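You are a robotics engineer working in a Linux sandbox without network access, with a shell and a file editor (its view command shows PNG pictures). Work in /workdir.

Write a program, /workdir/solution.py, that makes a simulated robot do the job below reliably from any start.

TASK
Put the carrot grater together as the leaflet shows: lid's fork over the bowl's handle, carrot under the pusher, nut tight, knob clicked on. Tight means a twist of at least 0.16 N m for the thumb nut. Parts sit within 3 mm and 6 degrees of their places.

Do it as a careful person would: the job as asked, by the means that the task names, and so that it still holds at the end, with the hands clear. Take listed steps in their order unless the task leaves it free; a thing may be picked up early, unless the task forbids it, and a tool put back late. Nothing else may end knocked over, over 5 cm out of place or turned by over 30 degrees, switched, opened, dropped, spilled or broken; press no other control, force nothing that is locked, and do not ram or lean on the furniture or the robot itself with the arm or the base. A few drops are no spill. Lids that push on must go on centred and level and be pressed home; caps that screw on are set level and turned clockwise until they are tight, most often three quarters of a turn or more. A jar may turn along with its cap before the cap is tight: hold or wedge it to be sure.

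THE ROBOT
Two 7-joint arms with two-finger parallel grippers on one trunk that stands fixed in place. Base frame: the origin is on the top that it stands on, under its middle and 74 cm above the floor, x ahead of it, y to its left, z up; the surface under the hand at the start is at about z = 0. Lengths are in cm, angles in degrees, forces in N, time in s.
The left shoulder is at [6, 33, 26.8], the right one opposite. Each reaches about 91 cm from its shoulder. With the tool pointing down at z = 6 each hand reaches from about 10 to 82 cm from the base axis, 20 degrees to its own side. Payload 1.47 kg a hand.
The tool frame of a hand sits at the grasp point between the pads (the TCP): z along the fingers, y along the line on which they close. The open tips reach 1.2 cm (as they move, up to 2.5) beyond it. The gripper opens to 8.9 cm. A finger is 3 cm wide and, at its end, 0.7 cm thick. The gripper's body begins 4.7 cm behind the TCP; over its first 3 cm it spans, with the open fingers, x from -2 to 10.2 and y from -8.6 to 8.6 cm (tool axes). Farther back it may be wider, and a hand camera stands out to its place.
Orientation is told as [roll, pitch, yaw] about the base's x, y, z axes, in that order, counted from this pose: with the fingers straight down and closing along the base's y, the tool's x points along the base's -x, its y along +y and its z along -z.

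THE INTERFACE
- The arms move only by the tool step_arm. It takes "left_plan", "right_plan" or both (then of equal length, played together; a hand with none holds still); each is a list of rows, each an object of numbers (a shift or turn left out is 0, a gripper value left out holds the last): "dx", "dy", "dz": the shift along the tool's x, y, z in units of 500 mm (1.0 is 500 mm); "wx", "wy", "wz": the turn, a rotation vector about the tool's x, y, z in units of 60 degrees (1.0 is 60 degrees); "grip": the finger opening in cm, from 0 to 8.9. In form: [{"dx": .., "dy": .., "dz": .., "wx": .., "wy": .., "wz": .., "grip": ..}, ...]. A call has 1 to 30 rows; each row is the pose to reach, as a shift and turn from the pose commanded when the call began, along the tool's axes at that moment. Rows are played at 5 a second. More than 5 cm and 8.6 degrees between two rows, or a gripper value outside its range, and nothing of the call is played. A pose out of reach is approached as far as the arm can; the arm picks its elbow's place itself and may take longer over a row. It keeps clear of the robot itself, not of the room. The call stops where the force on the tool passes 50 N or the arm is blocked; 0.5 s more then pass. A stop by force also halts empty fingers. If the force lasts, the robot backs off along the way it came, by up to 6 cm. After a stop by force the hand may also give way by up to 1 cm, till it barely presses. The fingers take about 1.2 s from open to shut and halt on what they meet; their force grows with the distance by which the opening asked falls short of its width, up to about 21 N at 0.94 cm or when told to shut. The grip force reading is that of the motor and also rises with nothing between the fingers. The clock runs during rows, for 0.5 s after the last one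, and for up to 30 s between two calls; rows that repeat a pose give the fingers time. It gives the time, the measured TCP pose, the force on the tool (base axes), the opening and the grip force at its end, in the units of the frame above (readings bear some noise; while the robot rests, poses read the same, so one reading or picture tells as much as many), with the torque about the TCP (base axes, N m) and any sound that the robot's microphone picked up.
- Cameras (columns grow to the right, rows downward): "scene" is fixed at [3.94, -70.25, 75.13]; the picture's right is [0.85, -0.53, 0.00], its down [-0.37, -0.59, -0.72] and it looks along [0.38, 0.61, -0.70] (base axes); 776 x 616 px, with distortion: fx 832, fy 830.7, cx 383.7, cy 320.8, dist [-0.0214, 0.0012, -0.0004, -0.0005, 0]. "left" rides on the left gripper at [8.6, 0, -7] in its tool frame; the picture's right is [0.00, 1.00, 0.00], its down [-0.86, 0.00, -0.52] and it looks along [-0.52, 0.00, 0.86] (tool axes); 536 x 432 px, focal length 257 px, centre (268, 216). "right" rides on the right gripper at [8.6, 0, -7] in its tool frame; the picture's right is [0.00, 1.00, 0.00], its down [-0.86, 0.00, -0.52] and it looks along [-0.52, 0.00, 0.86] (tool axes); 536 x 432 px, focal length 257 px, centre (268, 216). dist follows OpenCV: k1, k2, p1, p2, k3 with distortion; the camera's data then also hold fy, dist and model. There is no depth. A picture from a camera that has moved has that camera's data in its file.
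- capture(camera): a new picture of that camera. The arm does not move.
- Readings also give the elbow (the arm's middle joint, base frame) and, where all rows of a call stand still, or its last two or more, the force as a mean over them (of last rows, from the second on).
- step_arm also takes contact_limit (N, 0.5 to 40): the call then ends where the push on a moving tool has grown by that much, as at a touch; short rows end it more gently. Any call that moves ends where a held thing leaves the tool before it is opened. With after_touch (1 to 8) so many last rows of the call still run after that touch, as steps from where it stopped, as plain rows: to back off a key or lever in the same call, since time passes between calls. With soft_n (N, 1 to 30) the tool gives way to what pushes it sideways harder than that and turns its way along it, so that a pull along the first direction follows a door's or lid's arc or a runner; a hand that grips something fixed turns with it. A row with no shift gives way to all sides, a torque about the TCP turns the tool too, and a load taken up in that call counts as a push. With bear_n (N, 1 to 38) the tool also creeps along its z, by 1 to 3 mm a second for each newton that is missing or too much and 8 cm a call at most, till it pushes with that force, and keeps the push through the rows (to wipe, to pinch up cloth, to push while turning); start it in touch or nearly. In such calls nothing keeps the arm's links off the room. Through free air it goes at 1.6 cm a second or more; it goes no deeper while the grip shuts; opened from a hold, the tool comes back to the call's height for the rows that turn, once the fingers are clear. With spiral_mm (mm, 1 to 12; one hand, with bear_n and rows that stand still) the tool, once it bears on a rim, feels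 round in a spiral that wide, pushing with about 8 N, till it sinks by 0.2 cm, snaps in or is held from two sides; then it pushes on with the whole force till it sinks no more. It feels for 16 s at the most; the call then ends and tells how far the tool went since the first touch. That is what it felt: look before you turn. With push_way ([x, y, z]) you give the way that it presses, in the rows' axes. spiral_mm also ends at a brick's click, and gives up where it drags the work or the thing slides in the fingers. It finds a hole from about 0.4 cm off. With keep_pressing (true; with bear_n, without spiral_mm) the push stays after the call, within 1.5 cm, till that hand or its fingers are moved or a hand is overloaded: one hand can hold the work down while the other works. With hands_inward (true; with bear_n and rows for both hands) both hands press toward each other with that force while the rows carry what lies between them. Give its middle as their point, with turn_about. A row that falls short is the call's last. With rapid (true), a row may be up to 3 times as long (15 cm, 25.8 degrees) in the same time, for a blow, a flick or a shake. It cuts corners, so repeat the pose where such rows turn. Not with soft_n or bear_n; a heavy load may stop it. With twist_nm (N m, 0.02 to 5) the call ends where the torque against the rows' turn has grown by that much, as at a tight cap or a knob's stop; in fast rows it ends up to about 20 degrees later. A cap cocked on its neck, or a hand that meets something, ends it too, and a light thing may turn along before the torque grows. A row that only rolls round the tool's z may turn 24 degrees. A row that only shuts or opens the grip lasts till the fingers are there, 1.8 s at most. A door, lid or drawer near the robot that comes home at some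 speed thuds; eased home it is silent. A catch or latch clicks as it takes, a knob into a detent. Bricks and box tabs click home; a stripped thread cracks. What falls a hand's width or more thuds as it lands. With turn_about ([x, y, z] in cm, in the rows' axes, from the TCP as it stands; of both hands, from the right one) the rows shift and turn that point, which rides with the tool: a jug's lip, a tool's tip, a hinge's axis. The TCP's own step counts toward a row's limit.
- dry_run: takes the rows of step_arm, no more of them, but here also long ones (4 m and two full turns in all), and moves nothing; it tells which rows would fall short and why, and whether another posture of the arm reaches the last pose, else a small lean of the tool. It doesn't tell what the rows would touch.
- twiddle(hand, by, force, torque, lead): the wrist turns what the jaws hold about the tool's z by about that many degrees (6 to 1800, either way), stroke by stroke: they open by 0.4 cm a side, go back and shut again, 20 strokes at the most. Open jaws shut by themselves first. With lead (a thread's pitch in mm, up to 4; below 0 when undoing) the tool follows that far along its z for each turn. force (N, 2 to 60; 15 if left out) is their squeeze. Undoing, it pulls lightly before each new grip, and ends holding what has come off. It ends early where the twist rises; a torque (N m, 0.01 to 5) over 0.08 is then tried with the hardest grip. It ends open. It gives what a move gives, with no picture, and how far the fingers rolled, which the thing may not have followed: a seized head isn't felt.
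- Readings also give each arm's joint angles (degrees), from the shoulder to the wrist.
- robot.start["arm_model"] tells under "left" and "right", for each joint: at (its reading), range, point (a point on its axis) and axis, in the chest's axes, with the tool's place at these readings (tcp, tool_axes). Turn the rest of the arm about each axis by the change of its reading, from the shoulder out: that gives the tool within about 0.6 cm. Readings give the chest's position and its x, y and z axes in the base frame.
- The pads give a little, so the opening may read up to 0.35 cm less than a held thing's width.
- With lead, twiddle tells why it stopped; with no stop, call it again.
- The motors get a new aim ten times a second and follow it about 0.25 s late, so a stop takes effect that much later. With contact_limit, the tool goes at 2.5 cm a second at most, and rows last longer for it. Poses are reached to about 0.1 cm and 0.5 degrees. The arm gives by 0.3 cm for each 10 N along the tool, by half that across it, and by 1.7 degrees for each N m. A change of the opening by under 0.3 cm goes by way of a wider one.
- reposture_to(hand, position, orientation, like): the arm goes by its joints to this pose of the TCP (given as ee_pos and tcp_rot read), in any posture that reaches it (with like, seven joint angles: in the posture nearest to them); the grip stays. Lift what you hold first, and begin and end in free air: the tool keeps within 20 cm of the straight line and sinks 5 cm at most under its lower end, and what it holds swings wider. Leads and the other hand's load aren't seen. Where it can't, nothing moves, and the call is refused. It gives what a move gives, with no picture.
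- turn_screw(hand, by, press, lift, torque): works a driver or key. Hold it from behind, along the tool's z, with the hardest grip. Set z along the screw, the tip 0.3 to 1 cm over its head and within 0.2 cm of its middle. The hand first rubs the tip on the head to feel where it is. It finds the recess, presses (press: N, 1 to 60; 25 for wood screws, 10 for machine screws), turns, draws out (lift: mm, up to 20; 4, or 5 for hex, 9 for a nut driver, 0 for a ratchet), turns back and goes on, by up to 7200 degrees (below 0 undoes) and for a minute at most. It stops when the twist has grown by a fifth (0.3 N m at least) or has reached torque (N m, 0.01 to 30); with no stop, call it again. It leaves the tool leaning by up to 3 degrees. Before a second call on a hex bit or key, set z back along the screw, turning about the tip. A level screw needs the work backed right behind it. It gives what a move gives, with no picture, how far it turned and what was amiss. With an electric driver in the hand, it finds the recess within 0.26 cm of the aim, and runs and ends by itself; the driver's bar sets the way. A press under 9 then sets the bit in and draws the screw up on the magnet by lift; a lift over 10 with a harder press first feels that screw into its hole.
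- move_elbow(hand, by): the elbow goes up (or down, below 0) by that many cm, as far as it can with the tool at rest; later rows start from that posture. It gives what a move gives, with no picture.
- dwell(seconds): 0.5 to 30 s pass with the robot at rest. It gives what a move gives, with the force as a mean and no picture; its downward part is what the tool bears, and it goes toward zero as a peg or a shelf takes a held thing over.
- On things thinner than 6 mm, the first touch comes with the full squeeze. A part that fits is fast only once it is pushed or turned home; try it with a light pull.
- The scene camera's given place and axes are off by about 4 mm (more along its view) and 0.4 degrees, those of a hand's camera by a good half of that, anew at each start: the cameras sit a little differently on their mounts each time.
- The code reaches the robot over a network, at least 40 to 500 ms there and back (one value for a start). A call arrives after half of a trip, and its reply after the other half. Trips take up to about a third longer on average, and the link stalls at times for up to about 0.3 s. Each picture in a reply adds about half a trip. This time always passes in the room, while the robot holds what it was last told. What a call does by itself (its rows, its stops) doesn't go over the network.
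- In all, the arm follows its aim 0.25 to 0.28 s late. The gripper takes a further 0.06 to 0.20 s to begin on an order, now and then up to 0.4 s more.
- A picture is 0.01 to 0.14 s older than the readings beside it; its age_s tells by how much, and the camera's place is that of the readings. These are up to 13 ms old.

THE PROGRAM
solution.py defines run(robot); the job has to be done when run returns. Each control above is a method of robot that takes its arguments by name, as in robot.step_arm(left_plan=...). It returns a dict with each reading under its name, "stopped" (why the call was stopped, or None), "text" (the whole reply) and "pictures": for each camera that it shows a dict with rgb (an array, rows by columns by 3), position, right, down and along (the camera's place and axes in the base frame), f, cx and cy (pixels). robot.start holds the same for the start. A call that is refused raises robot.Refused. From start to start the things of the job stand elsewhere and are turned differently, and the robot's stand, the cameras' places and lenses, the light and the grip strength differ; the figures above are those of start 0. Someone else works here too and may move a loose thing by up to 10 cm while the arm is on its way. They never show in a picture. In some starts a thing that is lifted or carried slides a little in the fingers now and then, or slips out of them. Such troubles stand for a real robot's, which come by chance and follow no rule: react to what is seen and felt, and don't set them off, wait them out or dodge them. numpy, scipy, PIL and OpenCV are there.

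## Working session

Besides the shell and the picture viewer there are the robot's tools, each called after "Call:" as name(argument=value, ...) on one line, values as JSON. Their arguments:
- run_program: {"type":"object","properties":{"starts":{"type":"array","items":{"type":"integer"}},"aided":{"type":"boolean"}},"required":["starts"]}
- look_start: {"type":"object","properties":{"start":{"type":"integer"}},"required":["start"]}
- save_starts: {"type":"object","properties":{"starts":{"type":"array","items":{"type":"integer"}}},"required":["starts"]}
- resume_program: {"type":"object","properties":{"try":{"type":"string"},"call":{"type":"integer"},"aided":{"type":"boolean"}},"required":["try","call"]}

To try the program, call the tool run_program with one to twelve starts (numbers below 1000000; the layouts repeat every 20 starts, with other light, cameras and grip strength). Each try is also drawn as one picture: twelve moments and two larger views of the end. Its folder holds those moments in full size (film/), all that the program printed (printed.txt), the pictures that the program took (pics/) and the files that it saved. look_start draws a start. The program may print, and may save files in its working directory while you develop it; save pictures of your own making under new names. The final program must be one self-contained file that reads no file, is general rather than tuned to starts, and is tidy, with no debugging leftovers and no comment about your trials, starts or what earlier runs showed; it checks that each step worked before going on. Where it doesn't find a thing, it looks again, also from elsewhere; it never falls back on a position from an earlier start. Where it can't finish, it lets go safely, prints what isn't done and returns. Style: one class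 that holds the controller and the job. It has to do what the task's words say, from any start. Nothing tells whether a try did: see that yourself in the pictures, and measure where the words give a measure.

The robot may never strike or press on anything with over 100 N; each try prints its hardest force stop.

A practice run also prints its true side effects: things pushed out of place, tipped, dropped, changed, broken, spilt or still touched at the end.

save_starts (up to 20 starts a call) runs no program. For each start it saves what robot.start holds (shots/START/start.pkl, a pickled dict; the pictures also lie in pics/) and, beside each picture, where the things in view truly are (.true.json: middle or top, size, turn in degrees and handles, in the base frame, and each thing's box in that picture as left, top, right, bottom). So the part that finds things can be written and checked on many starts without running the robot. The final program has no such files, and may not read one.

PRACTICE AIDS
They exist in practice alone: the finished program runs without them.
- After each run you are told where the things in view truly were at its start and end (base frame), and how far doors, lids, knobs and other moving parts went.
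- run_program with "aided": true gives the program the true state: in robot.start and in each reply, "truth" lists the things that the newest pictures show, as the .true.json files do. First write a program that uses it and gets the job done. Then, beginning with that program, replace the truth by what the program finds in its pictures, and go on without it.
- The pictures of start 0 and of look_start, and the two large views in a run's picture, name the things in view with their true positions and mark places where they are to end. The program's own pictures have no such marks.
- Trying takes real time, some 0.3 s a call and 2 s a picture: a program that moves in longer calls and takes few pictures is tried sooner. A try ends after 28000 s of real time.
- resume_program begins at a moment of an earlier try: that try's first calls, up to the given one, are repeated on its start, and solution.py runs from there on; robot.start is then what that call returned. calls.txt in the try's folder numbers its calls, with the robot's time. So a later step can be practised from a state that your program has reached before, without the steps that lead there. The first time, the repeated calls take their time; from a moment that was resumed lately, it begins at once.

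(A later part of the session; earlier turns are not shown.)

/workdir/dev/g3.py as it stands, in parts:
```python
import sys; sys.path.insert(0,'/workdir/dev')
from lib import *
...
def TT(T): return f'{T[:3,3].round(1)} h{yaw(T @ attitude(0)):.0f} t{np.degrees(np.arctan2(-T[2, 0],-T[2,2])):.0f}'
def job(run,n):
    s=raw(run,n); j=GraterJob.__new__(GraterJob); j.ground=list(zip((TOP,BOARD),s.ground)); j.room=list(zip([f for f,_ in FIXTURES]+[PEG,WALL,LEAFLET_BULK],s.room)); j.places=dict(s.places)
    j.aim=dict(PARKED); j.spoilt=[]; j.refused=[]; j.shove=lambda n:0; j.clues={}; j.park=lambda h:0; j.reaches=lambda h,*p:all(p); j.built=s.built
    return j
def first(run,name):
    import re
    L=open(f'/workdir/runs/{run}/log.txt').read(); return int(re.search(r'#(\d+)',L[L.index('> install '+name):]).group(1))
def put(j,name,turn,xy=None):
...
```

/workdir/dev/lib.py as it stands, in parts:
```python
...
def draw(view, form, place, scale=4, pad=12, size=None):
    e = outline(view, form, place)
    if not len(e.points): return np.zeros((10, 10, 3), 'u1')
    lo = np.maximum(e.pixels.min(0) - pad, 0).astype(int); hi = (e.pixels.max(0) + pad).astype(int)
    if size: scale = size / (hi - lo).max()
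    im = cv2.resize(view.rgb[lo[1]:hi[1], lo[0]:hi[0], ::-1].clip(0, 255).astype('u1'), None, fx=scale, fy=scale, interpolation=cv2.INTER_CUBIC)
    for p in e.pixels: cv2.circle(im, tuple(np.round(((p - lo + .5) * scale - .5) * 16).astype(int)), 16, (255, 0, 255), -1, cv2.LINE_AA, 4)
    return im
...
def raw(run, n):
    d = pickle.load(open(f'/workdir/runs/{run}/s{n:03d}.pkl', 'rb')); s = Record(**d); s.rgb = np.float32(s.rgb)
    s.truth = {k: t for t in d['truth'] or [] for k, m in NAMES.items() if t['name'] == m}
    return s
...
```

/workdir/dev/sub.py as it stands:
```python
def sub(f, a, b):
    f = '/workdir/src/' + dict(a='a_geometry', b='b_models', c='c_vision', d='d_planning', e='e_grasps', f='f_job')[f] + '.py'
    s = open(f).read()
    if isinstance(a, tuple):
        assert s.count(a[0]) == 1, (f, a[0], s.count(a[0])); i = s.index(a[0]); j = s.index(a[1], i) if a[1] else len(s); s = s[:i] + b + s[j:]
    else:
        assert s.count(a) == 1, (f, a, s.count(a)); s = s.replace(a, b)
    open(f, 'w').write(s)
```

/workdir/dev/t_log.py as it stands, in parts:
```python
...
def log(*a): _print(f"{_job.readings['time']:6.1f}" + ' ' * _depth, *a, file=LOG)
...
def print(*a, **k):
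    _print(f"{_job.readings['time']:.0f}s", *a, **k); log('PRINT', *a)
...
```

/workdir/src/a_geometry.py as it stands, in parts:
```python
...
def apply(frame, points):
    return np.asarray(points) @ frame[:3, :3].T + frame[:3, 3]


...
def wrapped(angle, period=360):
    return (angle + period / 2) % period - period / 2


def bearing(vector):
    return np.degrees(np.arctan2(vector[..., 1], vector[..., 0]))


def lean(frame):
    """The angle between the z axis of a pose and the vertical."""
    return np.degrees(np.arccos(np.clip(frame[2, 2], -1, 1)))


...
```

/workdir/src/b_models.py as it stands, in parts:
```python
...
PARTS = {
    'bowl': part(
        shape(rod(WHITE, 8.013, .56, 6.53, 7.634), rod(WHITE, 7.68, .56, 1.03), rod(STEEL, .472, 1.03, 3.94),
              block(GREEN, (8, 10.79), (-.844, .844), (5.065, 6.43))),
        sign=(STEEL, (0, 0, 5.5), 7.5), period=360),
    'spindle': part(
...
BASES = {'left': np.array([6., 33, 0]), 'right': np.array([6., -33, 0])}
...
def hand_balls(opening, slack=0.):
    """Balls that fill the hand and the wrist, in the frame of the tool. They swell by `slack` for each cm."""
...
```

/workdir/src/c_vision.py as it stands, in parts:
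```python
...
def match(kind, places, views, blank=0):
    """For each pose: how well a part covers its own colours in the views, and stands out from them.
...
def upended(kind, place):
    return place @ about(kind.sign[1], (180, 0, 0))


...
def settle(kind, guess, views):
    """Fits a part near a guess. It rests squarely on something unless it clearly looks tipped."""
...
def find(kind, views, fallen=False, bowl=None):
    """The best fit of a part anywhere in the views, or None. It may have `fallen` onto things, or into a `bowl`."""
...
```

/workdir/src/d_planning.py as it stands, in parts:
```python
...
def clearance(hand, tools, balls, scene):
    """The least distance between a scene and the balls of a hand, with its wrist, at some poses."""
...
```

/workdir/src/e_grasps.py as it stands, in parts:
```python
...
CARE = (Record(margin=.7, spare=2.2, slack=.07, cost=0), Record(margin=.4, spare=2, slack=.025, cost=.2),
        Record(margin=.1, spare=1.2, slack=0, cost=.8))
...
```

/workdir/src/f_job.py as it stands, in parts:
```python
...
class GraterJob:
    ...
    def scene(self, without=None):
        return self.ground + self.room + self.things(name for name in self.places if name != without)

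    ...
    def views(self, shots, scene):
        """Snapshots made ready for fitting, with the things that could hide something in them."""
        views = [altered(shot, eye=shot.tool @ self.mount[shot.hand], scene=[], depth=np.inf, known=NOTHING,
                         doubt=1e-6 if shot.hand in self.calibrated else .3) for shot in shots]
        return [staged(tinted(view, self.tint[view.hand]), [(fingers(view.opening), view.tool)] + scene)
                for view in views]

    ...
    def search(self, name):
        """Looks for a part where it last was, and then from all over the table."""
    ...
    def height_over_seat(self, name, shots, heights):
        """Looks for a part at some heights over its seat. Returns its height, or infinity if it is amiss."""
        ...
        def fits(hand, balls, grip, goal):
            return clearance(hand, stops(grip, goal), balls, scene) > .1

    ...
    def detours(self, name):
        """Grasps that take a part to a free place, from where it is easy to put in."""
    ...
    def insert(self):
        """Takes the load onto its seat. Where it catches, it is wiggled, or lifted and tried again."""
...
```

```bash
cd /workdir && L=runs/048_start1005/log.txt; n=$(grep -n "TEST DROP knob" $L | head -1 | cut -d: -f1); sed -n "$n,\$p" $L | grep -v "settle\b.*fit\|fit_held\|refit\|> search\|> pick\|> install\|locate\|search  =" | cut -c1-200 | head -60
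```

```text
1333.9  PRINT TEST DROP knob from [ 21.29 -43.36  13.98] y169.9 l0.4
1338.7  set_grip right 0 = None 0.0 F 16.2
1348.9 PRINT Trouble: the knob slipped out of the fingers.
1355.1    #102 right [ 40.08 -27.93  23.69] h-57 t-15 TRUE [8.9, -42.7, 1.1] y140.0 t87
1360.0    #103 right [ 41.41 -24.77  23.61] h13 t-15 TRUE [8.9, -42.7, 1.1] y140.0 t87
1364.9    #104 right [ 38.87 -22.5   23.6 ] h83 t-15 TRUE [8.9, -42.7, 1.1] y140.0 t87
1364.9    reaches right <11> <1> <8> <2> = False [11, 1, 8, 2]
1364.9    reaches right <11> <1> <11> <2> = False [11, 1, 11, 2]
1364.9    reaches right <11> <1> <12> <2> = False [11, 1, 12, 2]
1364.9    reaches right <11> <1> <12> <2> = False [11, 1, 12, 2]
1364.9    reaches right <11> <1> <13> <2> = False [11, 1, 13, 2]
1364.9    reaches right <11> <1> <12> <2> = False [11, 1, 12, 2]
1364.9    reaches right <11> <1> <13> <2> = False [11, 1, 13, 2]
1364.9    reaches right <11> <1> <12> <2> = False [11, 1, 12, 2]
1364.9    reaches right <11> <1> <0> <2> = False [11, 1, 0, 2]
1364.9    reaches right <11> <1> <8> <2> = False [11, 1, 8, 2]
1364.9    reaches right <11> <1> <11> <2> = False [11, 1, 11, 2]
1364.9    > shove knob
1381.7     set_grip right 0 = None 0.01 F 16.3
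1396.4     play right <12> = True {'contact_limit': 4} at [  6.   -44.68   3.31] h-75 t30 off [ 0.08 -0.04 -0.06] F [0.5, 0.1, 0.2] T [-0.01, -0.02, 0.0] g 0.01  
1399.1     play right <17> = False {'contact_limit': 4} at [  8.82 -43.91   3.16] h-75 t30 off [3.73 0.93 0.09] F [-0.7, 1.2, -0.2] T [-0.01, 0.02, 0.02] g 0.01 stopped in row 9 (right hand): touch; t
1402.2 PRINT Trouble: no grasp takes the knob to its place.
1408.6    travel right [ 24.14 -25.65  23.67] h-40 t-15 = None J [ 24 -68  11 164  -4  79  69] elbow z 42.38
1410.9    #105 right [ 24.23 -25.68  23.61] h-40 t-15 TRUE [11.1, -41.4, 1.1] y151.0 t88
1417.1    travel right [ 24.42 -22.26  23.67] h30 t-15 = None J [ 39 -75  -6 168  -8  73   8] elbow z 39.09
1417.1    #106 right [ 24.42 -22.26  23.64] h30 t-15 TRUE [11.1, -41.4, 1.1] y151.0 t88
1423.8    travel right [ 21.34 -20.84  23.67] h100 t-15 = None J [ 35 -69 -10 164   4  80 -70] elbow z 42.4
1423.8    #107 right [ 21.34 -20.91  23.7 ] h100 t-15 TRUE [11.1, -41.4, 1.1] y151.0 t88
1423.8    reaches right <11> <1> <11> <2> = False [11, 1, 11, 2]
1423.8    reaches right <11> <1> <8> <2> = False [11, 1, 8, 2]
1423.8    reaches right <11> <1> <11> <2> = False [11, 1, 11, 2]
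1423.8    reaches right <11> <1> <12> <2> = False [11, 1, 12, 2]
1423.8    reaches right <11> <1> <12> <2> = False [11, 1, 12, 2]
1423.8    reaches right <11> <1> <12> <2> = False [11, 1, 12, 2]
1423.8    reaches right <11> <1> <11> <2> = False [11, 1, 11, 2]
1423.8    reaches right <11> <1> <12> <2> = False [11, 1, 12, 2]
1423.8    reaches right <11> <1> <13> <2> = False [11, 1, 13, 2]
1423.8    reaches right <11> <1> <11> <2> = False [11, 1, 11, 2]
1423.8    reaches right <11> <1> <11> <2> = False [11, 1, 11, 2]
1423.8    reaches right <11> <1> <8> <2> = False [11, 1, 8, 2]
1423.8    > shove knob
1442.2     set_grip right 0 = None 0.0 F 13.7
1456.9     play right <12> = True {'contact_limit': 4} at [  8.97 -43.97   3.22] h-60 t30 off [ 0.05 -0.03  0.02] F [0.9, -0.5, 0.5] T [-0.01, 0.0, 0.04] g 0.0  
1461.5     play right <17> = True {'contact_limit': 4} at [ 14.81 -40.61   3.31] h-60 t30 off [ 0.01 -0.04 -0.07] F [-0.9, -0.7, 0.2] T [0.01, 0.0, -0.02] g 0.0  
1461.5     set_grip right 0.00 = None 0.0 F 13.6
1464.6 PRINT Trouble: no grasp takes the knob to its place.
1470.4    travel right [ 25.33 -24.75  23.67] h-39 t-15 = None J [ 28 -64   8 162  -7  77  73] elbow z 44.12
1472.7    #108 right [ 25.24 -24.87  23.63] h-39 t-15 TRUE [15.4, -37.6, 1.1] y4.0 t88
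1478.9    travel right [ 25.58 -21.36  23.67] h31 t-15 = None J [ 44 -71 -10 166 -13  70  12] elbow z 41.2
1478.9    #109 right [ 25.66 -21.37  23.61] h31 t-15 TRUE [15.4, -37.6, 1.1] y4.0 t88
1485.4    travel right [ 22.49 -19.96  23.67] h101 t-15 = None J [ 39 -64 -12 162   3  76 -68] elbow z 44.16
1485.4    #110 right [ 22.55 -19.97  23.64] h101 t-15 TRUE [15.4, -37.6, 1.1] y4.0 t88
1485.4    reaches right <10> <1> <10> <2> = False [10, 1, 10, 2]
1485.4    reaches right <10> <1> <7> <2> = False [10, 1, 7, 2]
1485.4    reaches right <10> <1> <11> <2> = False [10, 1, 11, 2]
1485.4    reaches right <10> <1> <11> <2> = False [10, 1, 11, 2]
1485.4    reaches right <10> <1> <11> <2> = False [10, 1, 11, 2]
1485.4    reaches right <10> <1> <11> <2> = False [10, 1, 11, 2]
1485.4    reaches right <10> <1> <10> <2> = False [10, 1, 10, 2]
1485.4    reaches right <10> <1> <12> <2> = False [10, 1, 12, 2]
```

```bash
cd /workdir && for r in 1070; do L=runs/048_start$r/log.txt; n=$(grep -n "TEST FLIP" $L | head -1 | cut -d: -f1); sed -n "$n,\$p" $L | grep -v "fit_held\|refit\|> search\|> pick\|> install\|search  =\|look_over\|> let_go\|> shove\|^ *[0-9.]*     settle" | cut -c1-190 | head -90; echo; done
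```

```text
 824.7  PRINT TEST FLIP
 824.7 PRINT Trouble: the nut does not sit in its place.
 824.7   plan nut = plan(right [ 40.01 -18.32  18.69] h-60 t54 -> [35.87  3.82  3.9 ] h-36 t-35 spare 2.2 cost 1.4 DETOUR) 
 835.1   #89 right [ 40.   -18.26  27.62] h-60 t54 TRUE [39.2, -16.9, 17.3] y-166.0 t0
 835.1   settle rec [ 39.21 -16.91  17.97] h-120 t-0 <1> = fit([ 39.11 -16.66  16.47] y-120.9 l0.7 s0.57 e192 sc0.96) 
 835.1   plan nut = plan(right [ 38.31 -15.26  18.58] h119 t54 -> [35.74  3.6   3.9 ] h-26 t-35 spare 2.2 cost 1.4 DETOUR) 
 850.2   #90 right [ 38.23 -15.26  27.53] h119 t54 TRUE [39.2, -16.9, 17.3] y-166.0 t0
 850.2   settle rec [ 39.11 -16.68  17.86] h-121 t1 <1> = fit([ 39.34 -17.17  16.4 ] y-122.3 l2.1 s0.54 e189 sc0.93) 
 850.2    reaches right <10> <1> <13> <2> = False [10, 1, 13, 2]
 850.2    reaches right <9> <1> <12> <2> = False [9, 1, 12, 2]
 850.2   plan nut = plan(right [ 40.7  -18.59  18.56] h-48 t53 -> [37.99  2.01  4.3 ] h135 t-35 spare 2.2 cost 1.8 DETOUR) 
 864.3   #91 right [ 40.67 -18.59  27.43] h-48 t53 TRUE [39.2, -16.9, 17.3] y-166.0 t0
 864.3   settle rec [ 39.33 -17.12  17.8 ] h-122 t-1 <1> = fit([ 39.08 -16.8   16.5 ] y-120.1 l0.5 s0.55 e184 sc0.95) 
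 864.3   plan nut = plan(right [ 40.86 -17.82  18.59] h-30 t55 -> [35.89  3.85  4.3 ] h-37 t-35 spare 2.0 cost 1.5 DETOUR) 
 874.5   #92 right [ 40.82 -17.83  18.61] h-30 t55 TRUE [39.2, -16.9, 17.3] y-166.0 t0
 876.7   set_grip right 0 = None 2.6 F 28.0
 880.7   #93 right [ 40.78 -17.87  27.45] h-30 t55 TRUE [39.2, -16.9, 26.2] y-166.0 t0
 880.7  > set_down 
 896.2   play right <29> = False {'contact_limit': 2.5} at [35.92  3.85  4.17] h-38 t-35 off [-0.02 -0.01 -1.11] F [-1.3, 0.3, -1.0] T [0.0, -0.04, -0.02] g 2.6 stopped in row 19 (right hand
 900.5    reaches right <8> <1> <6> <2> = False [8, 1, 6, 2]
 900.5   plan nut = plan(right [38.15  2.19  3.89] h-37 t35 -> [ 37.55 -16.47  18.63] h-16 t-55 spare 2.2 cost 2.2) 
 907.9   #94 right [38.17  2.15  8.88] h-37 t35 TRUE [36.6, 2.7, 2.2] y-127.0 t90
 907.9   settle rec [36.44  3.49  2.26] y-126.3 l90.0 <1> = fit([36.22  2.95  2.25] y-120.6 l90.0 s0.32 e166 sc0.70) 
 907.9   plan nut = plan(right [38.05  1.83  3.88] h-32 t35 -> [ 37.55 -16.47  18.63] h-16 t-55 spare 2.2 cost 1.6) 
 913.9   #95 right [38.09  1.88  3.84] h-32 t35 TRUE [36.6, 2.7, 2.2] y-127.0 t90
 916.3 PRINT Trouble: the nut is not between the fingers.
 922.6    #96 right [39.26  1.47 23.61] h-21 t-15 TRUE [36.6, 2.7, 2.2] y-127.0 t90
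 927.3    #97 right [38.46  4.81 23.6 ] h49 t-15 TRUE [36.6, 2.7, 2.2] y-127.0 t90
 932.0    #98 right [35.02  5.17 23.57] h120 t-15 TRUE [36.6, 2.7, 2.2] y-127.0 t90
 932.0    locate nut <3> True = True 
 932.0    reaches right <4> <1> <12> <2> = False [4, 1, 12, 2]
 932.0    reaches right <4> <1> <12> <2> = False [4, 1, 12, 2]
 932.0   plan nut = plan(right [37.96  1.61  3.66] h142 t-55 -> [ 38.82 -15.53  18.87] h102 t35 spare 2.0 cost 2.3) 
 947.8   travel right [37.96  1.61  8.66] h142 t-55 = None J [  -6   36   36  112   32   66 -133] elbow z 47.82
 947.8   #99 right [38.08  1.49  8.45] h142 t-55 TRUE [36.6, 2.7, 2.2] y-127.0 t90
 947.8   settle rec [36.08  3.09  2.24] y-20.5 l90.0 <1> = fit([36.02  3.03  2.23] y-20.3 l90.0 s0.42 e149 sc0.80) 
 947.8   plan nut = plan(right [37.91  1.56  3.66] h142 t-55 -> [ 38.82 -15.53  18.87] h102 t35 spare 2.0 cost 1.7) 
 953.5   #100 right [37.88  1.59  3.63] h142 t-55 TRUE [36.6, 2.7, 2.2] y-127.0 t90
 955.7   set_grip right 0 = None 2.39 F 28.1
 958.5   #101 right [37.83  1.6   8.66] h142 t-55 TRUE [36.6, 2.6, 7.2] y-126.0 t90
 958.5  > insert 
 972.1   #102 right [ 38.84 -15.6   20.91] h103 t35 TRUE [39.2, -17.1, 19.3] y-100.0 t179
 979.2   play right <21> = True {'contact_limit': 2.5} at [ 38.91 -15.46  18.74] h102 t35 off [-0.03 -0.06 -0.05] F [0.3, 0.4, -1.3] T [-0.02, 0.02, -0.03] g 2.39   H [ 0.03  0.06 -0.2 ]
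 987.5    #103 right [ 39.18 -16.97  23.  ] h90 t-0 TRUE [39.2, -17.0, 16.8] y-101.0 t176
 992.5    #104 right [ 39.15 -17.03  22.93] h15 t-0 TRUE [39.2, -17.0, 16.8] y-101.0 t176
 997.4    #105 right [ 39.24 -16.93  23.06] h-60 t-0 TRUE [39.2, -17.0, 16.8] y-101.0 t176
 997.4   height_over_seat nut <3> <2> = -0.58 fit([ 39.22 -17.03  15.99] y-57.2 l1.3 s0.51 e478)
 997.4  sits nut = False 
 997.4 PRINT Trouble: the nut does not sit in its place.
 997.4    reaches right <11> <1> <6> <2> = False [11, 1, 6, 2]
 997.4   plan nut = plan(right [ 37.28 -16.61  18.13] h-12 t-54 -> [38.    2.03  4.3 ] h-44 t35 spare 1.2 cost 3.3 DETOUR) 
1017.7   #106 right [ 37.29 -16.6   26.85] h-12 t-54 TRUE [39.2, -17.0, 16.8] y-101.0 t176
1017.7   settle rec [ 39.25 -17.04  17.39] h-57 t1 <1> = fit([ 39.35 -16.99  15.9 ] y-56.1 l4.4 s0.59 e83 sc0.90) 
1017.7 PRINT Trouble: no grasp takes the nut to its place.
1054.2    #107 right [ 41.32 -19.14  23.66] h-44 t-15 TRUE [39.2, -17.0, 16.8] y-101.0 t176
1058.9    #108 right [ 42.   -15.73  23.63] h26 t-15 TRUE [39.2, -17.0, 16.8] y-101.0 t176
1063.6    #109 right [ 38.97 -14.1   23.71] h95 t-15 TRUE [39.2, -17.0, 16.8] y-101.0 t176
1063.6    locate nut <3> True = True 
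1063.6   plan nut = plan(right [ 39.24 -17.13  18.79] h64 t-3 -> [ 39.17 -17.06  19.3 ] h30 t-0 spare 2.2 cost 0.4) 
1080.6   #110 right [ 39.13 -17.07  27.57] h64 t-3 TRUE [39.2, -17.0, 16.8] y-101.0 t176
1080.6   settle rec [ 39.24 -16.99  16.06] y-11.1 l2.9 <1> = fit([ 39.45 -16.71  17.13] y-4.8 l0.0 s0.36 e128 sc0.73) 
1080.6   plan nut = plan(right [ 39.45 -16.71  19.11] h55 t0 -> [ 39.17 -17.06  18.55] h30 t0 spare 2.2 cost -0.3) 
1088.9   #111 right [ 39.48 -16.67  19.1 ] h55 t0 TRUE [39.2, -17.0, 16.8] y-101.0 t176
1091.9 PRINT Trouble: the nut is not between the fingers.
1099.6    #112 right [ 41.57 -18.7   23.67] h-44 t-15 TRUE [39.2, -17.0, 16.8] y-101.0 t176
1104.4    #113 right [ 42.19 -15.48  23.74] h26 t-15 TRUE [39.2, -17.0, 16.8] y-101.0 t176
1109.1    #114 right [ 39.12 -13.74  23.67] h96 t-15 TRUE [39.2, -17.0, 16.8] y-101.0 t176
1109.1    locate nut <3> True = True 
1109.1   plan nut = plan(right [ 39.26 -17.13  18.79] h19 t-0 -> [ 39.17 -17.06  19.3 ] h30 t-0 spare 2.2 cost 0.5) 
1134.7   #115 right [ 39.22 -17.2   27.53] h18 t-1 TRUE [39.2, -17.0, 16.8] y-101.0 t176
1134.7   settle rec [ 39.24 -16.99  16.06] y-11.4 l3.0 <1> = fit([ 39.14 -17.01  15.82] y-11.1 l2.5 s0.60 e109 sc0.97) 
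1134.7   plan nut = plan(right [ 38.85 -17.23  18.84] h19 t-17 -> [ 38.93 -17.19  19.6 ] h30 t-15 spare 2.2 cost -0.0) 
1143.4   #116 right [ 38.84 -17.21  18.82] h19 t-17 TRUE [39.2, -17.0, 16.8] y-101.0 t176
1145.6   set_grip right 0 = None 2.54 F 27.8
1149.6   #117 right [ 38.87 -17.21  27.48] h19 t-17 TRUE [39.3, -17.0, 25.4] y-101.0 t177
1149.6  > insert 
1149.6   #118 right [ 38.87 -17.21  27.48] h19 t-17 TRUE [39.3, -17.0, 25.4] y-101.0 t177
1159.7   play right <21> = True {'contact_limit': 2.5} at [ 38.78 -17.28  19.24] h30 t-17 off [ 0.05  0.   -0.01] F [0.4, -0.2, 0.2] T [-0.04, 0.02, 0.03] g 2.5   H [-0.04  0.   -0.24]
1168.8    #119 right [ 39.27 -16.99  23.02] h89 t-0 TRUE [39.3, -17.0, 16.8] y-85.0 t176
1173.7    #120 right [ 39.25 -16.99  23.04] h15 t0 TRUE [39.3, -17.0, 16.8] y-85.0 t176
1178.7    #121 right [ 39.28 -17.01  23.  ] h-60 t0 TRUE [39.3, -17.0, 16.8] y-85.0 t176
1178.7   height_over_seat nut <3> <2> = -0.54 fit([ 39.26 -17.03  16.03] y4.8 l1.7 s0.54 e474)
1178.7  sits nut = False 
1178.7 PRINT Trouble: the nut does not sit in its place.
1178.7    reaches right <9> <1> <7> <2> = False [9, 1, 7, 2]
1178.7    reaches right <8> <1> <8> <2> = False [8, 1, 8, 2]
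1197.7    reaches left <6> <1> <13> <2> = False [6, 1, 13, 2]
1197.7   plan nut = plan(left [ 39.63 -15.09  18.18] h-100 t-53 -> [38.39  3.09  4.3 ] h4 t35 spare 1.2 cost 3.7 DETOUR) 
1210.7   #122 left [ 39.9  -15.12  26.76] h-100 t-53 TRUE [39.3, -17.0, 16.8] y-85.0 t176
1210.7   settle rec [ 39.26 -17.07  17.43] h5 t-0 <1> = fit([ 39.22 -16.97  16.59] y4.1 l2.7 s0.70 e92 sc1.05) 
```

```bash
cd /workdir && for r in 1009 2008; do L=runs/048_start$r/log.txt; n=$(grep -n "did not settle" $L | head -1 | cut -d: -f1); sed -n "$((n-22)),$((n+3))p" $L | grep -v "fit_held\|refit\|> search\|> pick\|> install\|search  =\|look_over\|> let_go\|> shove\|^ *[0-9.]*     settle" | cut -c1-190 ; echo; done; for r in 1005 2006; do L=runs/048_start$r/log.txt; n=$(grep -n "still hard" $L | head -1 | cut -d: -f1); sed -n "$((n-22)),$((n))p" $L | grep  "plan\|#\|settle\|reaches" | cut -c1-190 ; echo; done
```

```text
 864.2   height_over_seat nut <3> <2> = -0.39 fit([ 39.13 -17.    16.08] y-171.9 l2.4 s0.61 e501)
 864.2  sits nut = False 
 864.2 PRINT Trouble: the nut does not sit in its place.
 864.2    reaches right <11> <1> <5> <2> = False [11, 1, 5, 2]
 864.2    reaches right <10> <1> <6> <2> = False [10, 1, 6, 2]
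 864.2   plan nut = plan(right [ 37.25 -16.33  18.21] h-23 t-54 -> [38.21  2.31  4.31] h-30 t35 spare 2.0 cost 2.8 DETOUR) 
 878.8   #98 right [ 37.24 -16.25  26.97] h-23 t-54 TRUE [39.1, -17.0, 16.8] y-130.0 t176
 878.8   settle rec [ 39.13 -17.06  17.48] h-172 t0 <1> = fit([ 39.21 -17.02  16.12] y-172.8 l3.7 s0.71 e94 sc1.03) 
 878.8   plan nut = plan(right [ 40.97 -16.31  18.34] h22 t51 -> [38.15  2.21  4.28] h146 t-35 spare 2.2 cost 2.4 DETOUR) 
 894.5   #99 right [ 40.95 -16.29  27.11] h22 t51 TRUE [39.1, -17.0, 16.8] y-130.0 t176
 894.5   settle rec [ 39.13 -17.06  17.52] h-173 t4 <1> = fit([ 39.05 -17.    16.04] y-171.5 l4.0 s0.66 e177 sc1.08) 
 894.5   plan nut = plan(right [ 37.15 -16.4   18.17] h-24 t-54 -> [38.16  2.23  4.3 ] h-34 t35 spare 2.0 cost 2.8 DETOUR) 
 910.9   #100 right [ 37.2  -16.41  26.9 ] h-23 t-54 TRUE [39.1, -17.0, 16.8] y-130.0 t176
 910.9   settle rec [ 39.05 -17.1   17.44] h-172 t1 <1> = fit([ 39.21 -16.99  16.17] y-174.1 l4.4 s0.76 e96 sc1.05) 
 910.9   plan nut = plan(right [ 40.98 -16.37  18.41] h22 t51 -> [37.85  1.89  4.3 ] h127 t-35 spare 2.0 cost 2.4 DETOUR) 
 925.3   #101 right [ 41.02 -16.33  27.23] h21 t51 TRUE [39.1, -17.0, 16.8] y-130.0 t176
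 925.3   settle rec [ 39.13 -17.06  17.56] h-174 t4 <1> = fit([ 39.1  -16.99  16.05] y-175.3 l3.9 s0.67 e173 sc1.10) 
 925.3   plan nut = plan(right [ 37.53 -15.82  18.21] h-42 t-53 -> [38.11  2.16  4.3 ] h-37 t35 spare 1.2 cost 3.5 DETOUR) 
 925.3 PRINT Trouble: the hand did not settle over the nut.
 953.2   plan nut = plan(left [ 37.53 -15.82  18.21] h-42 t-53 -> [38.38  2.82  4.3 ] h-7 t35 spare 1.2 cost 3.9 DETOUR) 

1103.7   height_over_seat nut <3> <2> = -0.56 fit([34.22  3.03 16.03] y14.3 l1.7 s0.59 e504)
1103.7  sits nut = False 
1103.7 PRINT Trouble: the nut does not sit in its place.
1119.1   plan nut = plan(left [34.77  4.92 18.18] h75 t53 -> [ 45.87 -10.61   4.33] h-85 t-35 spare 2.2 cost 1.7 DETOUR) 
1125.5   #107 left [34.73  5.03 26.83] h74 t53 TRUE [34.2, 3.0, 16.8] y-126.0 t176
1125.5   settle rec [34.22  2.99 17.43] h14 t-0 <1> = fit([34.26  2.92 16.03] y11.0 l4.0 s0.60 e179 sc1.01) 
1125.5   plan nut = plan(left [36.07  3.66 18.2 ] h28 t53 -> [ 46.21 -10.62   4.3 ] h-99 t-35 spare 2.0 cost 1.7 DETOUR) 
1133.7   #108 left [36.03  3.6  26.84] h28 t53 TRUE [34.2, 3.0, 16.8] y-126.0 t176
1133.7   settle rec [34.25  2.82 17.43] h11 t-1 <1> = fit([34.14  2.95 16.01] y10.7 l3.5 s0.67 e191 sc1.11) 
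1144.7    reaches right <10> <1> <7> <2> = False [10, 1, 7, 2]
1144.7   plan nut = plan(right [32.46  3.97 18.17] h-36 t-53 -> [ 45.96 -13.39   4.32] h-92 t35 spare 2.2 cost 2.9 DETOUR) 
1157.1   #109 right [32.47  4.03 26.99] h-36 t-53 TRUE [34.2, 3.0, 16.8] y-126.0 t176
1157.1   settle rec [34.14  2.87 17.41] h11 t-1 <1> = fit([34.33  2.98 16.09] y8.2 l4.3 s0.71 e88 sc1.08) 
1171.8   plan nut = plan(left [35.77  4.18 18.33] h38 t51 -> [ 46.22 -10.62   4.32] h-99 t-35 spare 2.2 cost 1.7 DETOUR) 
1178.1   #110 left [35.69  4.16 27.01] h38 t51 TRUE [34.2, 3.0, 16.8] y-126.0 t176
1178.1   settle rec [34.23  2.95 17.49] h8 t-4 <1> = fit([34.19  2.93 16.01] y9.4 l3.4 s0.66 e189 sc1.10) 
1178.1    reaches left <0> <1> <7> <2> = False [0, 1, 7, 2]
1178.1   plan nut = plan(left [32.28  3.52 18.14] h-22 t-54 -> [ 38.27 -14.42   4.32] h24 t35 spare 2.0 cost 3.2 DETOUR) 
1178.1 PRINT Trouble: the hand did not settle over the nut.
1227.0   plan nut = plan(right [32.53  3.99 18.17] h-37 t-53 -> [ 38.27 -14.42   4.32] h24 t35 spare 2.0 cost 3.2 DETOUR) 

 803.9   plan nut = plan(left [ 38.76 -15.41  18.7 ] h104 t55 -> [33.03 -1.01  3.89] h46 t-35 spare 2.2 cost 2.0 DETOUR) 
 816.0   #76 left [ 38.64 -15.43  27.81] h103 t54 TRUE [39.2, -17.0, 17.3] y-32.0 t0
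 816.0   settle rec [ 39.16 -16.99  17.99] h14 t-1 <1> = fit([ 39.21 -17.07  16.56] y10.8 l0.5 s0.60 e195 sc0.98) 
 816.0   plan nut = plan(left [ 38.89 -15.46  18.64] h101 t55 -> [35.7   2.49  3.9 ] h22 t-35 spare 2.0 cost 1.0 DETOUR) 
 825.5   #77 left [ 38.74 -15.55  18.65] h101 t55 TRUE [39.2, -17.0, 17.3] y-32.0 t0
 831.9   #78 left [ 38.74 -15.51  27.55] h101 t55 TRUE [39.0, -17.0, 26.2] y-32.0 t1
 855.8    reaches left <8> <1> <14> <2> = False [8, 1, 14, 2]
 855.8    reaches left <8> <1> <14> <2> = False [8, 1, 14, 2]
 855.8   plan nut = plan(left [37.91  3.18  4.19] h22 t20 -> [33.03  3.14  4.26] h-8 t-35 spare 2.2 cost 1.4 DETOUR) 
 868.9   #79 left [37.83  3.38  9.08] h21 t20 TRUE [36.8, 3.2, 2.2] y-68.0 t90
 868.9   settle rec [36.28  2.53  2.26] y-67.1 l90.0 <1> = fit([36.08  2.85  2.08] y-49.3 l88.8 s0.54 e168 sc0.84) 
 868.9   plan nut = plan(left [37.67  3.51  4.05] h22 t19 -> [33.03  3.13  4.22] h-8 t-35 spare 2.2 cost 0.8 DETOUR) 
 880.3   #80 left [37.76  3.47  4.04] h22 t19 TRUE [36.8, 3.2, 2.2] y-68.0 t90
 885.8   #81 left [37.74  3.44  9.06] h22 t19 TRUE [36.8, 3.1, 7.2] y-67.0 t90

 810.1   settle rec [39.24 -7.   18.01] h6 t1 <1> = fit([39.21 -7.03 16.63] y7.4 l0.8 s0.69 e186 sc1.07) 
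 810.1   plan nut = plan(left [39.81 -5.51 18.72] h67 t55 -> [29.61  8.95  3.87] h2 t-35 spare 2.2 cost 0.9 DETOUR) 
 820.3   #83 left [39.68 -5.72 18.78] h67 t55 TRUE [39.2, -7.0, 17.3] y48.0 t0
 826.8   #84 left [39.88 -5.49 27.65] h67 t55 TRUE [39.4, -6.8, 25.5] y45.0 t2
 849.3   plan nut = plan(left [32.31  8.87  3.86] h2 t35 -> [37.61 -7.43 18.65] h15 t-55 spare 2.0 cost 2.3) 
 856.5   #85 left [32.23  8.88  8.67] h2 t35 TRUE [31.5, 9.1, 2.2] y-117.0 t90
 856.5   settle rec [30.16  8.79  2.23] y-118.2 l90.0 <1> = fit([32.19  8.72  2.23] y30.2 l90.0 s0.61 e194 sc0.95) 
 871.8    reaches right <9> <1> <5> <2> = False [9, 1, 5, 2]
 871.8   plan nut = plan(left [31.84  8.92  4.31] h-30 t0 -> [33.99 13.53  3.63] h-90 t-55 spare 2.2 cost 2.0 DETOUR) 
 878.7   #86 left [31.86  8.62  9.22] h-30 t0 TRUE [31.5, 9.1, 2.2] y-117.0 t90
 878.7   settle rec [30.97  9.41  2.23] y90.7 l90.0 <1> = fit([30.9   9.39  2.23] y92.9 l90.0 s0.48 e172 sc0.81) 
 878.7   plan nut = plan(left [31.78  8.93  4.31] h-27 t0 -> [33.93 13.53  3.63] h-87 t-55 spare 2.2 cost 1.3 DETOUR) 
 890.1   #87 left [31.72  8.96  4.34] h-28 t0 TRUE [31.5, 9.1, 2.2] y-117.0 t90
 895.3   #88 left [31.73  9.    9.31] h-27 t-0 TRUE [31.5, 9.1, 7.2] y-117.0 t90
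```

```bash
cd /workdir && export OMP_NUM_THREADS=1 OPENBLAS_NUM_THREADS=1 && grep -h "height_over_seat nut" runs/048_start1003/log.txt | cut -c1-120; for L in runs/048*/log.txt; do grep -B1 "sits nut" $L | grep height_over | awk '{printf "%s ", $7}'; echo; done; cat > /tmp/e.py <<'E'
import sys; sys.path.insert(0,'/workdir/dev')
from sub import sub
sub('e',"for spare in (-.5, .5, 1, care.spare)]","for spare in (-1, .5, 1, care.spare)]")
sub('e',"clearance(hand, tools[0], shut, others) > .1)","clearance(hand, tools[0], shut, others) > -.35)")
E
python3 /tmp/e.py; cat > /tmp/t6.py <<'E'
import sys; sys.path.insert(0,'/workdir/dev')
from g3 import *
import re
def one(run):
    L=open(f'/workdir/runs/{run}/log.txt').read()
    if 'sits nut = False' not in L: return run
    ns=[int(x) for x in re.findall(r'#(\d+) ',L[:L.index('sits nut = False')])][-3:]
    j=job(run,ns[-1]+1); k=PARTS['nut']; o=run
    s=raw(run,ns[-1]); j.mount=s.mount; j.tint=s.tint; j.calibrated=set(BASES)
    shots=[raw(run,n) for n in ns]
    o+=f" h {j.height_over_seat('nut',shots,[0,.58]):.2f}"
    j.places['nut']=upended(k,j.places['nut'])
    G=list(islice(j.detours('nut'),4))
    for g in G: o+=f" | {g.hand[0]} s{g.opening-2.48:.1f} {TT(g.tool)} nut at {apply(g.grip,k.sign[1]).round(1)} c{g.cost:.1f}"
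    return o
with Pool(2) as p:
    for o in p.imap(one,[r.split('/')[-1] for r in sorted(glob.glob('/workdir/runs/048*'))]): print(o,flush=True)
E
python3 /tmp/t6.py
```

```text
 656.7   height_over_seat nut <3> <2> = 0.09 fit([39.16 -1.93 16.59] y-133.6 l0.3 s0.64 e501)
 857.8   height_over_seat nut <3> <2> = -0.39 fit([39.23 -1.88 16.05] y-43.2 l2.4 s0.62 e482)
 988.1   height_over_seat nut <3> <2> = -0.26 fit([39.23 -1.97 16.18] y-22.9 l1.4 s0.60 e512)
0.09 -0.39 -0.26 
0.17 0.20 
0.17 -0.39 0.23 
-0.03 -0.47 -0.45 -0.47 
0.09 -0.44 -0.43 -0.44 
0.10 0.11 
0.10 -0.58 -0.54 

0.12 -0.44 -0.44 0.08 
0.05 -0.56 -0.45 -0.46 

0.03 -0.46 -0.46 -0.46 
048_start1003 h -0.41 | l s2.2 [38.7  0.3 17.5] h103 t68 nut at [-0.2 -0.   2.4] c1.6 | l s2.2 [39.3  0.4 17.5] h88 t68 nut at [-0.2 -0.   2.4] c1.6 | l s2.2 [39.9  0.3 17.5] h73 t68 nut at [-0.2 -0.   2.4] c1.6 | l s2.2 [40.5  0.  17.5] h59 t68 nut at [-0.2  0.   2.4] c1.6
048_start1005
048_start1009 h -0.39 | r s2.2 [ 38.2 -14.9  17.5] h114 t68 nut at [-0.2  0.   2.4] c1.3 | r s2.2 [ 37.2 -16.3  17.5] h158 t54 nut at [-0.6 -0.   2. ] c1.5 | r s2.2 [ 37.5 -15.9  17.5] h143 t54 nut at [-0.6  0.   2. ] c1.5 | r s2.2 [ 38.3 -15.2  17.5] h114 t53 nut at [-0.6  0.   2. ] c1.5
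048_start1011 h -0.48 | l s2.0 [38.8  0.3 17.5] h101 t53 nut at [-0.9  0.   2.4] c2.7 | l s2.0 [39.4  0.3 17.5] h86 t53 nut at [-0.9  0.   2.4] c2.8 | l s2.0 [40.   0.2 17.5] h71 t53 nut at [-0.9 -0.   2.4] c2.8 | l s2.0 [36.9 -1.3 17.5] h160 t54 nut at [-0.9  0.   2.4] c2.8
048_start1032 h -0.44 | l s2.2 [39.2  0.3 17.5] h89 t68 nut at [-0.2  0.   2.4] c1.5 | l s2.2 [39.8  0.2 17.5] h74 t68 nut at [-0.2 -0.   2.4] c1.5 | l s2.2 [40.3  0.  17.5] h60 t68 nut at [-0.2 -0.   2.4] c1.5 | l s2.2 [40.8 -0.4 17.5] h45 t68 nut at [-0.2 -0.   2.4] c1.7
048_start1042
048_start1070 h -0.58 | r s2.2 [ 38.6 -15.1  17.4] h108 t54 nut at [-0.6 -0.   2. ] c1.6 | r s2.2 [ 37.8 -16.3  18.1] h153 t54 nut at [0.2 0.  2.1] c1.7 | r s2.2 [ 38.1 -15.9  18.1] h138 t54 nut at [0.2 0.  2.1] c1.7 | r s2.2 [ 38.4 -15.7  18.1] h123 t54 nut at [0.2 0.  2.1] c1.7
048_start1094
048_start2006 h -0.43 | r s2.2 [37.7 -5.8 17.4] h141 t54 nut at [-0.6 -0.   2. ] c1.5 | r s2.2 [38.1 -5.4 17.5] h126 t54 nut at [-0.6  0.   2. ] c1.6 | r s2.2 [38.3 -5.7 18.2] h126 t54 nut at [0.2 0.  2.1] c1.7 | r s2.0 [39.  -9.  17.4] h-98 t57 nut at [-0.6  0.   2. ] c1.7
048_start2008 h -0.56 | l s2.2 [34.2  5.  17.4] h89 t53 nut at [-0.6  0.   2. ] c1.3 | l s2.2 [34.8  4.9 17.4] h75 t53 nut at [-0.6 -0.   2. ] c1.3 | l s2.2 [35.3  4.7 17.4] h60 t54 nut at [-0.6  0.   2. ] c1.3 | l s2.2 [35.7  4.4 17.4] h45 t54 nut at [-0.6 -0.   2. ] c1.3
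048_start2016
048_start2019 h -0.46 | l s2.2 [39.4 -4.7 17.5] h84 t68 nut at [-0.2  0.   2.4] c1.6 | l s2.2 [40.  -4.9 17.5] h70 t68 nut at [-0.2  0.   2.4] c1.6 | l s2.2 [40.5 -5.1 17.5] h55 t68 nut at [-0.2 -0.   2.4] c1.7 | r s2.2 [39.  -9.1 17.4] h-94 t57 nut at [-0.6  0.   2. ] c1.7
```

```bash
cd /workdir && export OMP_NUM_THREADS=1 OPENBLAS_NUM_THREADS=1 && cat > /tmp/e.py <<'E'
import sys; sys.path.insert(0,'/workdir/dev')
from sub import sub
sub('e',"""    balls = [[hand_balls(pinch.width + spare, care.slack) for spare in (-1, .5, 1, care.spare)] for care in CARE]
""","""    balls = [[hand_balls(pinch.width + spare, care.slack) for spare in (.5, 1, care.spare)] for care in CARE]
    shut = hand_balls(pinch.width - .6)
""")
sub('e',"(hand, grasp, _), (shut, narrow, _, wide) =","(hand, grasp, _), (narrow, _, wide) =")
sub('e',"fits(hand, balls[level][2], inverse","fits(hand, balls[level][1], inverse")
sub('e',"clearance(hand, tools[0], shut, others) > -.35)","clearance(hand, tools[0], shut, others) > -.12)")
E
python3 /tmp/e.py; python3 /tmp/t6.py
```

```text
048_start1003 h -0.41 | l s2.2 [39.9  0.3 17.5] h73 t68 nut at [-0.2 -0.   2.4] c1.6 | l s2.2 [40.5  0.  17.5] h59 t68 nut at [-0.2  0.   2.4] c1.6 | l s2.2 [39.3 -0.3 18.2] h88 t53 nut at [0.2 0.  2.1] c2.0 | l s2.2 [39.7 -0.4 18.2] h73 t53 nut at [ 0.2 -0.   2.1] c2.0
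048_start1005
048_start1009 h -0.39 | r s2.2 [ 37.6 -16.5  18.2] h158 t54 nut at [ 0.2 -0.   2.1] c1.6 | r s2.2 [ 37.8 -16.1  18.2] h143 t54 nut at [0.2 0.  2.1] c1.6 | r s2.2 [ 38.1 -15.8  18.2] h128 t53 nut at [0.2 0.  2.1] c1.6 | r s2.2 [ 39.5 -19.1  18.1] h-81 t57 nut at [-0.   0.   2.5] c1.9
048_start1011 h -0.48 | l s2.0 [38.8  0.3 17.5] h101 t53 nut at [-0.9  0.   2.4] c2.7 | l s2.0 [39.4  0.3 17.5] h86 t53 nut at [-0.9  0.   2.4] c2.8 | l s2.0 [40.   0.2 17.5] h71 t53 nut at [-0.9 -0.   2.4] c2.8 | l s2.0 [36.9 -1.3 17.5] h160 t54 nut at [-0.9  0.   2.4] c2.8
048_start1032 h -0.44 | l s2.2 [38.7 -0.5 18.2] h104 t53 nut at [0.2 0.  2.1] c1.9 | l s2.2 [39.6 -0.3 18. ] h74 t43 nut at [-0.4  0.   2.1] c2.2 | l s2.2 [39.2 -0.3 18. ] h89 t43 nut at [-0.4  0.   2.1] c2.2 | l s2.2 [38.7 -0.3 18. ] h104 t43 nut at [-0.4  0.   2.1] c2.2
048_start1042
048_start1070 h -0.58 | r s2.2 [ 38.1 -15.9  18.1] h138 t54 nut at [0.2 0.  2.1] c1.7 | r s2.2 [ 38.4 -15.7  18.1] h123 t54 nut at [0.2 0.  2.1] c1.7 | r s2.2 [ 37.7 -16.2  17.9] h153 t44 nut at [-0.4 -0.   2.1] c1.9 | r s2.2 [ 38.7 -15.4  17.9] h108 t44 nut at [-0.4  0.   2.1] c1.9
048_start1094
048_start2006 h -0.43 | r s2.2 [38.7 -5.5 18.2] h111 t54 nut at [ 0.2 -0.   2.1] c1.8 | l s2.2 [39.1 -5.4 18.2] h96 t53 nut at [0.2 0.  2.1] c1.9 | l s2.2 [39.5 -5.4 18.2] h81 t53 nut at [0.2 0.  2.1] c1.9 | r s2.2 [39.5 -9.1 18.1] h-83 t57 nut at [-0.   0.   2.5] c1.9
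048_start2008 h -0.56 | l s2.2 [34.7  4.5 18.2] h75 t53 nut at [ 0.2 -0.   2.1] c1.4 | l s2.2 [34.2  4.6 18.2] h89 t53 nut at [ 0.2 -0.   2.1] c1.4 | l s2.2 [33.8  4.5 18.2] h104 t53 nut at [0.2 0.  2.1] c1.5 | l s2.2 [34.8  4.9 18.2] h75 t53 nut at [-0.  -0.   2.5] c1.7
048_start2016
048_start2019 h -0.46 | l s2.2 [38.9 -5.5 18.3] h99 t53 nut at [0.2 0.  2.1] c2.0 | l s2.2 [39.3 -5.4 18.3] h85 t53 nut at [0.2 0.  2.1] c2.0 | r s2.2 [39.5 -8.8 17.9] h-79 t47 nut at [-0.4 -0.   2.1] c2.1 | r s2.2 [39.  -8.8 17.9] h-95 t47 nut at [-0.4  0.   2.1] c2.1
```

```bash
cd /workdir && export OMP_NUM_THREADS=1 OPENBLAS_NUM_THREADS=1 && cat > /tmp/t7.py <<'E'
import sys; sys.path.insert(0,'/workdir/dev')
from g3 import *
import re
cases=[]
for f in sorted(glob.glob('/workdir/runs/04[78]*/log.txt')):
    L=open(f).read().split('\n'); cur=None
    for a,b in zip(L,L[1:]):
        m=re.search(r'> install (\w+)',a)
        if m: cur=m.group(1)
        m=re.search(r'#(\d+) .* t(8\d|9\d)$',a)
        if m and cur=='nut' and re.match(r' *[\d.]+   settle',b): cases.append((f.split('/')[-2],int(m.group(1))))
def one(a):
    run,n=a; j=job(run,n); s=raw(run,n); j.mount=s.mount; j.tint=s.tint; j.calibrated=set(BASES); k=PARTS['nut']
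    V=j.views([s],j.scene('nut')); p=j.places['nut']; r=settle(k,p,V)
    d=lambda q:f"{(apply(q,k.sign[1])-s.truth['nut']['centre']).round(2)} ax{wrapped(bearing(q[:2,2]),180):.0f} l{lean(q):.0f}"
    r2=find(k,V,False)
    return f"{run} {n} prior {d(p)} | {d(r.pose)} s{r.support:.2f} {r.score:.2f} | find {d(r2.pose)} s{r2.support:.2f} {r2.score:.2f}", draw(V[0],k.form,r.pose,size=200,pad=14), draw(V[0],k.form,r2.pose,size=200,pad=14)
with Pool(2) as p: R=p.map(one,cases)
for r in R: print(r[0])
ims=[cv2.resize(i,(200,200)) for r in R for i in r[1:]]
ims+=[np.zeros((200,200,3),'u1')]*(-len(ims)%8)
cv2.imwrite('/tmp/o.png',np.vstack([np.hstack(ims[i:i+8]) for i in range(0,len(ims),8)]))
E
python3 /tmp/t7.py
```

```text
048_start1003 78 prior [0.42 0.02 0.08] ax-82 l90 | [-0.02  0.14 -0.11] ax-81 l88 s0.52 0.92 | find [ 0.01 -0.2   0.05] ax-81 l90 s0.38 0.79
048_start1003 79 prior [-0.02  0.14 -0.11] ax-81 l92 | [-0.04  0.03 -0.  ] ax-83 l91 s0.73 1.16 | find [-0.06  0.13 -0.08] ax-85 l89 s0.50 0.92
048_start1003 80 prior [-0.04  0.03 -0.  ] ax-83 l89 | [-0.06 -0.05  0.04] ax-83 l90 s0.63 1.03 | find [-0.02 -0.03 -0.12] ax-83 l89 s0.68 1.08
048_start1005 79 prior [ 0.13 -0.42  0.06] ax22 l90 | [-0.07 -0.08 -0.1 ] ax22 l89 s0.54 0.84 | find [ 0.11 -0.06  0.06] ax18 l90 s0.34 0.67
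048_start1009 91 prior [-0.01  0.03  0.07] ax-31 l90 | [-0.02  0.04  0.15] ax-32 l94 s0.70 1.12 | find [-0.03  0.04  0.16] ax-32 l94 s0.70 1.12
048_start1009 105 prior [-0.31  0.06  0.06] ax45 l90 | [-0.08  0.05  0.06] ax43 l90 s0.57 1.00 | find [-0.08  0.02 -0.01] ax42 l88 s0.62 1.04
048_start1011 82 prior [-0.    0.12  0.  ] ax60 l90 | [-0.02 -0.04  0.04] ax61 l91 s0.83 1.21 | find [-0.01 -0.04  0.05] ax59 l90 s0.46 0.84
048_start1032 104 prior [-0.01  0.09  0.08] ax56 l90 | [ 0.01  0.05 -0.03] ax57 l89 s0.79 1.22 | find [-0.1  -0.13  0.06] ax53 l90 s0.32 0.76
048_start1070 94 prior [0.4  0.37 0.06] ax-37 l90 | [ 0.22 -0.11  0.05] ax-32 l90 s0.32 0.70 | find [ 0.21 -0.11  0.05] ax-31 l90 s0.33 0.72
048_start1070 99 prior [ 0.03 -0.04  0.04] ax-38 l90 | [-0.03 -0.1   0.03] ax-38 l90 s0.42 0.80 | find [ 0.04 -0.11 -0.51] ax-36 l0 s0.29 0.68
048_start2006 85 prior [-0.64 -0.28  0.03] ax2 l90 | [ 0.08 -0.03  0.03] ax-30 l90 s0.61 0.95 | find [ 0.11 -0.06  0.02] ax-28 l90 s0.54 0.92
048_start2006 86 prior [ 0.08 -0.03  0.03] ax-30 l90 | [ 0.02 -0.03  0.03] ax-27 l90 s0.48 0.81 | find [0.07 0.04 0.03] ax-31 l90 s0.42 0.77
048_start2006 110 prior [-0.1  -0.08 -0.03] ax3 l90 | [-0.03  0.04 -0.02] ax3 l90 s0.67 1.07 | find [-0.01 -0.38  0.03] ax3 l90 s0.51 0.85
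048_start2008 92 prior [-0.39  0.16  0.09] ax72 l90 | [-0.03  0.03  0.09] ax72 l90 s0.54 0.95 | find [ 0.85  0.29 -0.48] ax39 l0 s0.37 0.65
048_start2019 93 prior [-0.16  0.37  0.06] ax12 l90 | [-0.02 -0.01  0.04] ax13 l87 s0.65 1.07 | find [-0.05  0.18  0.06] ax12 l90 s0.44 0.85
```

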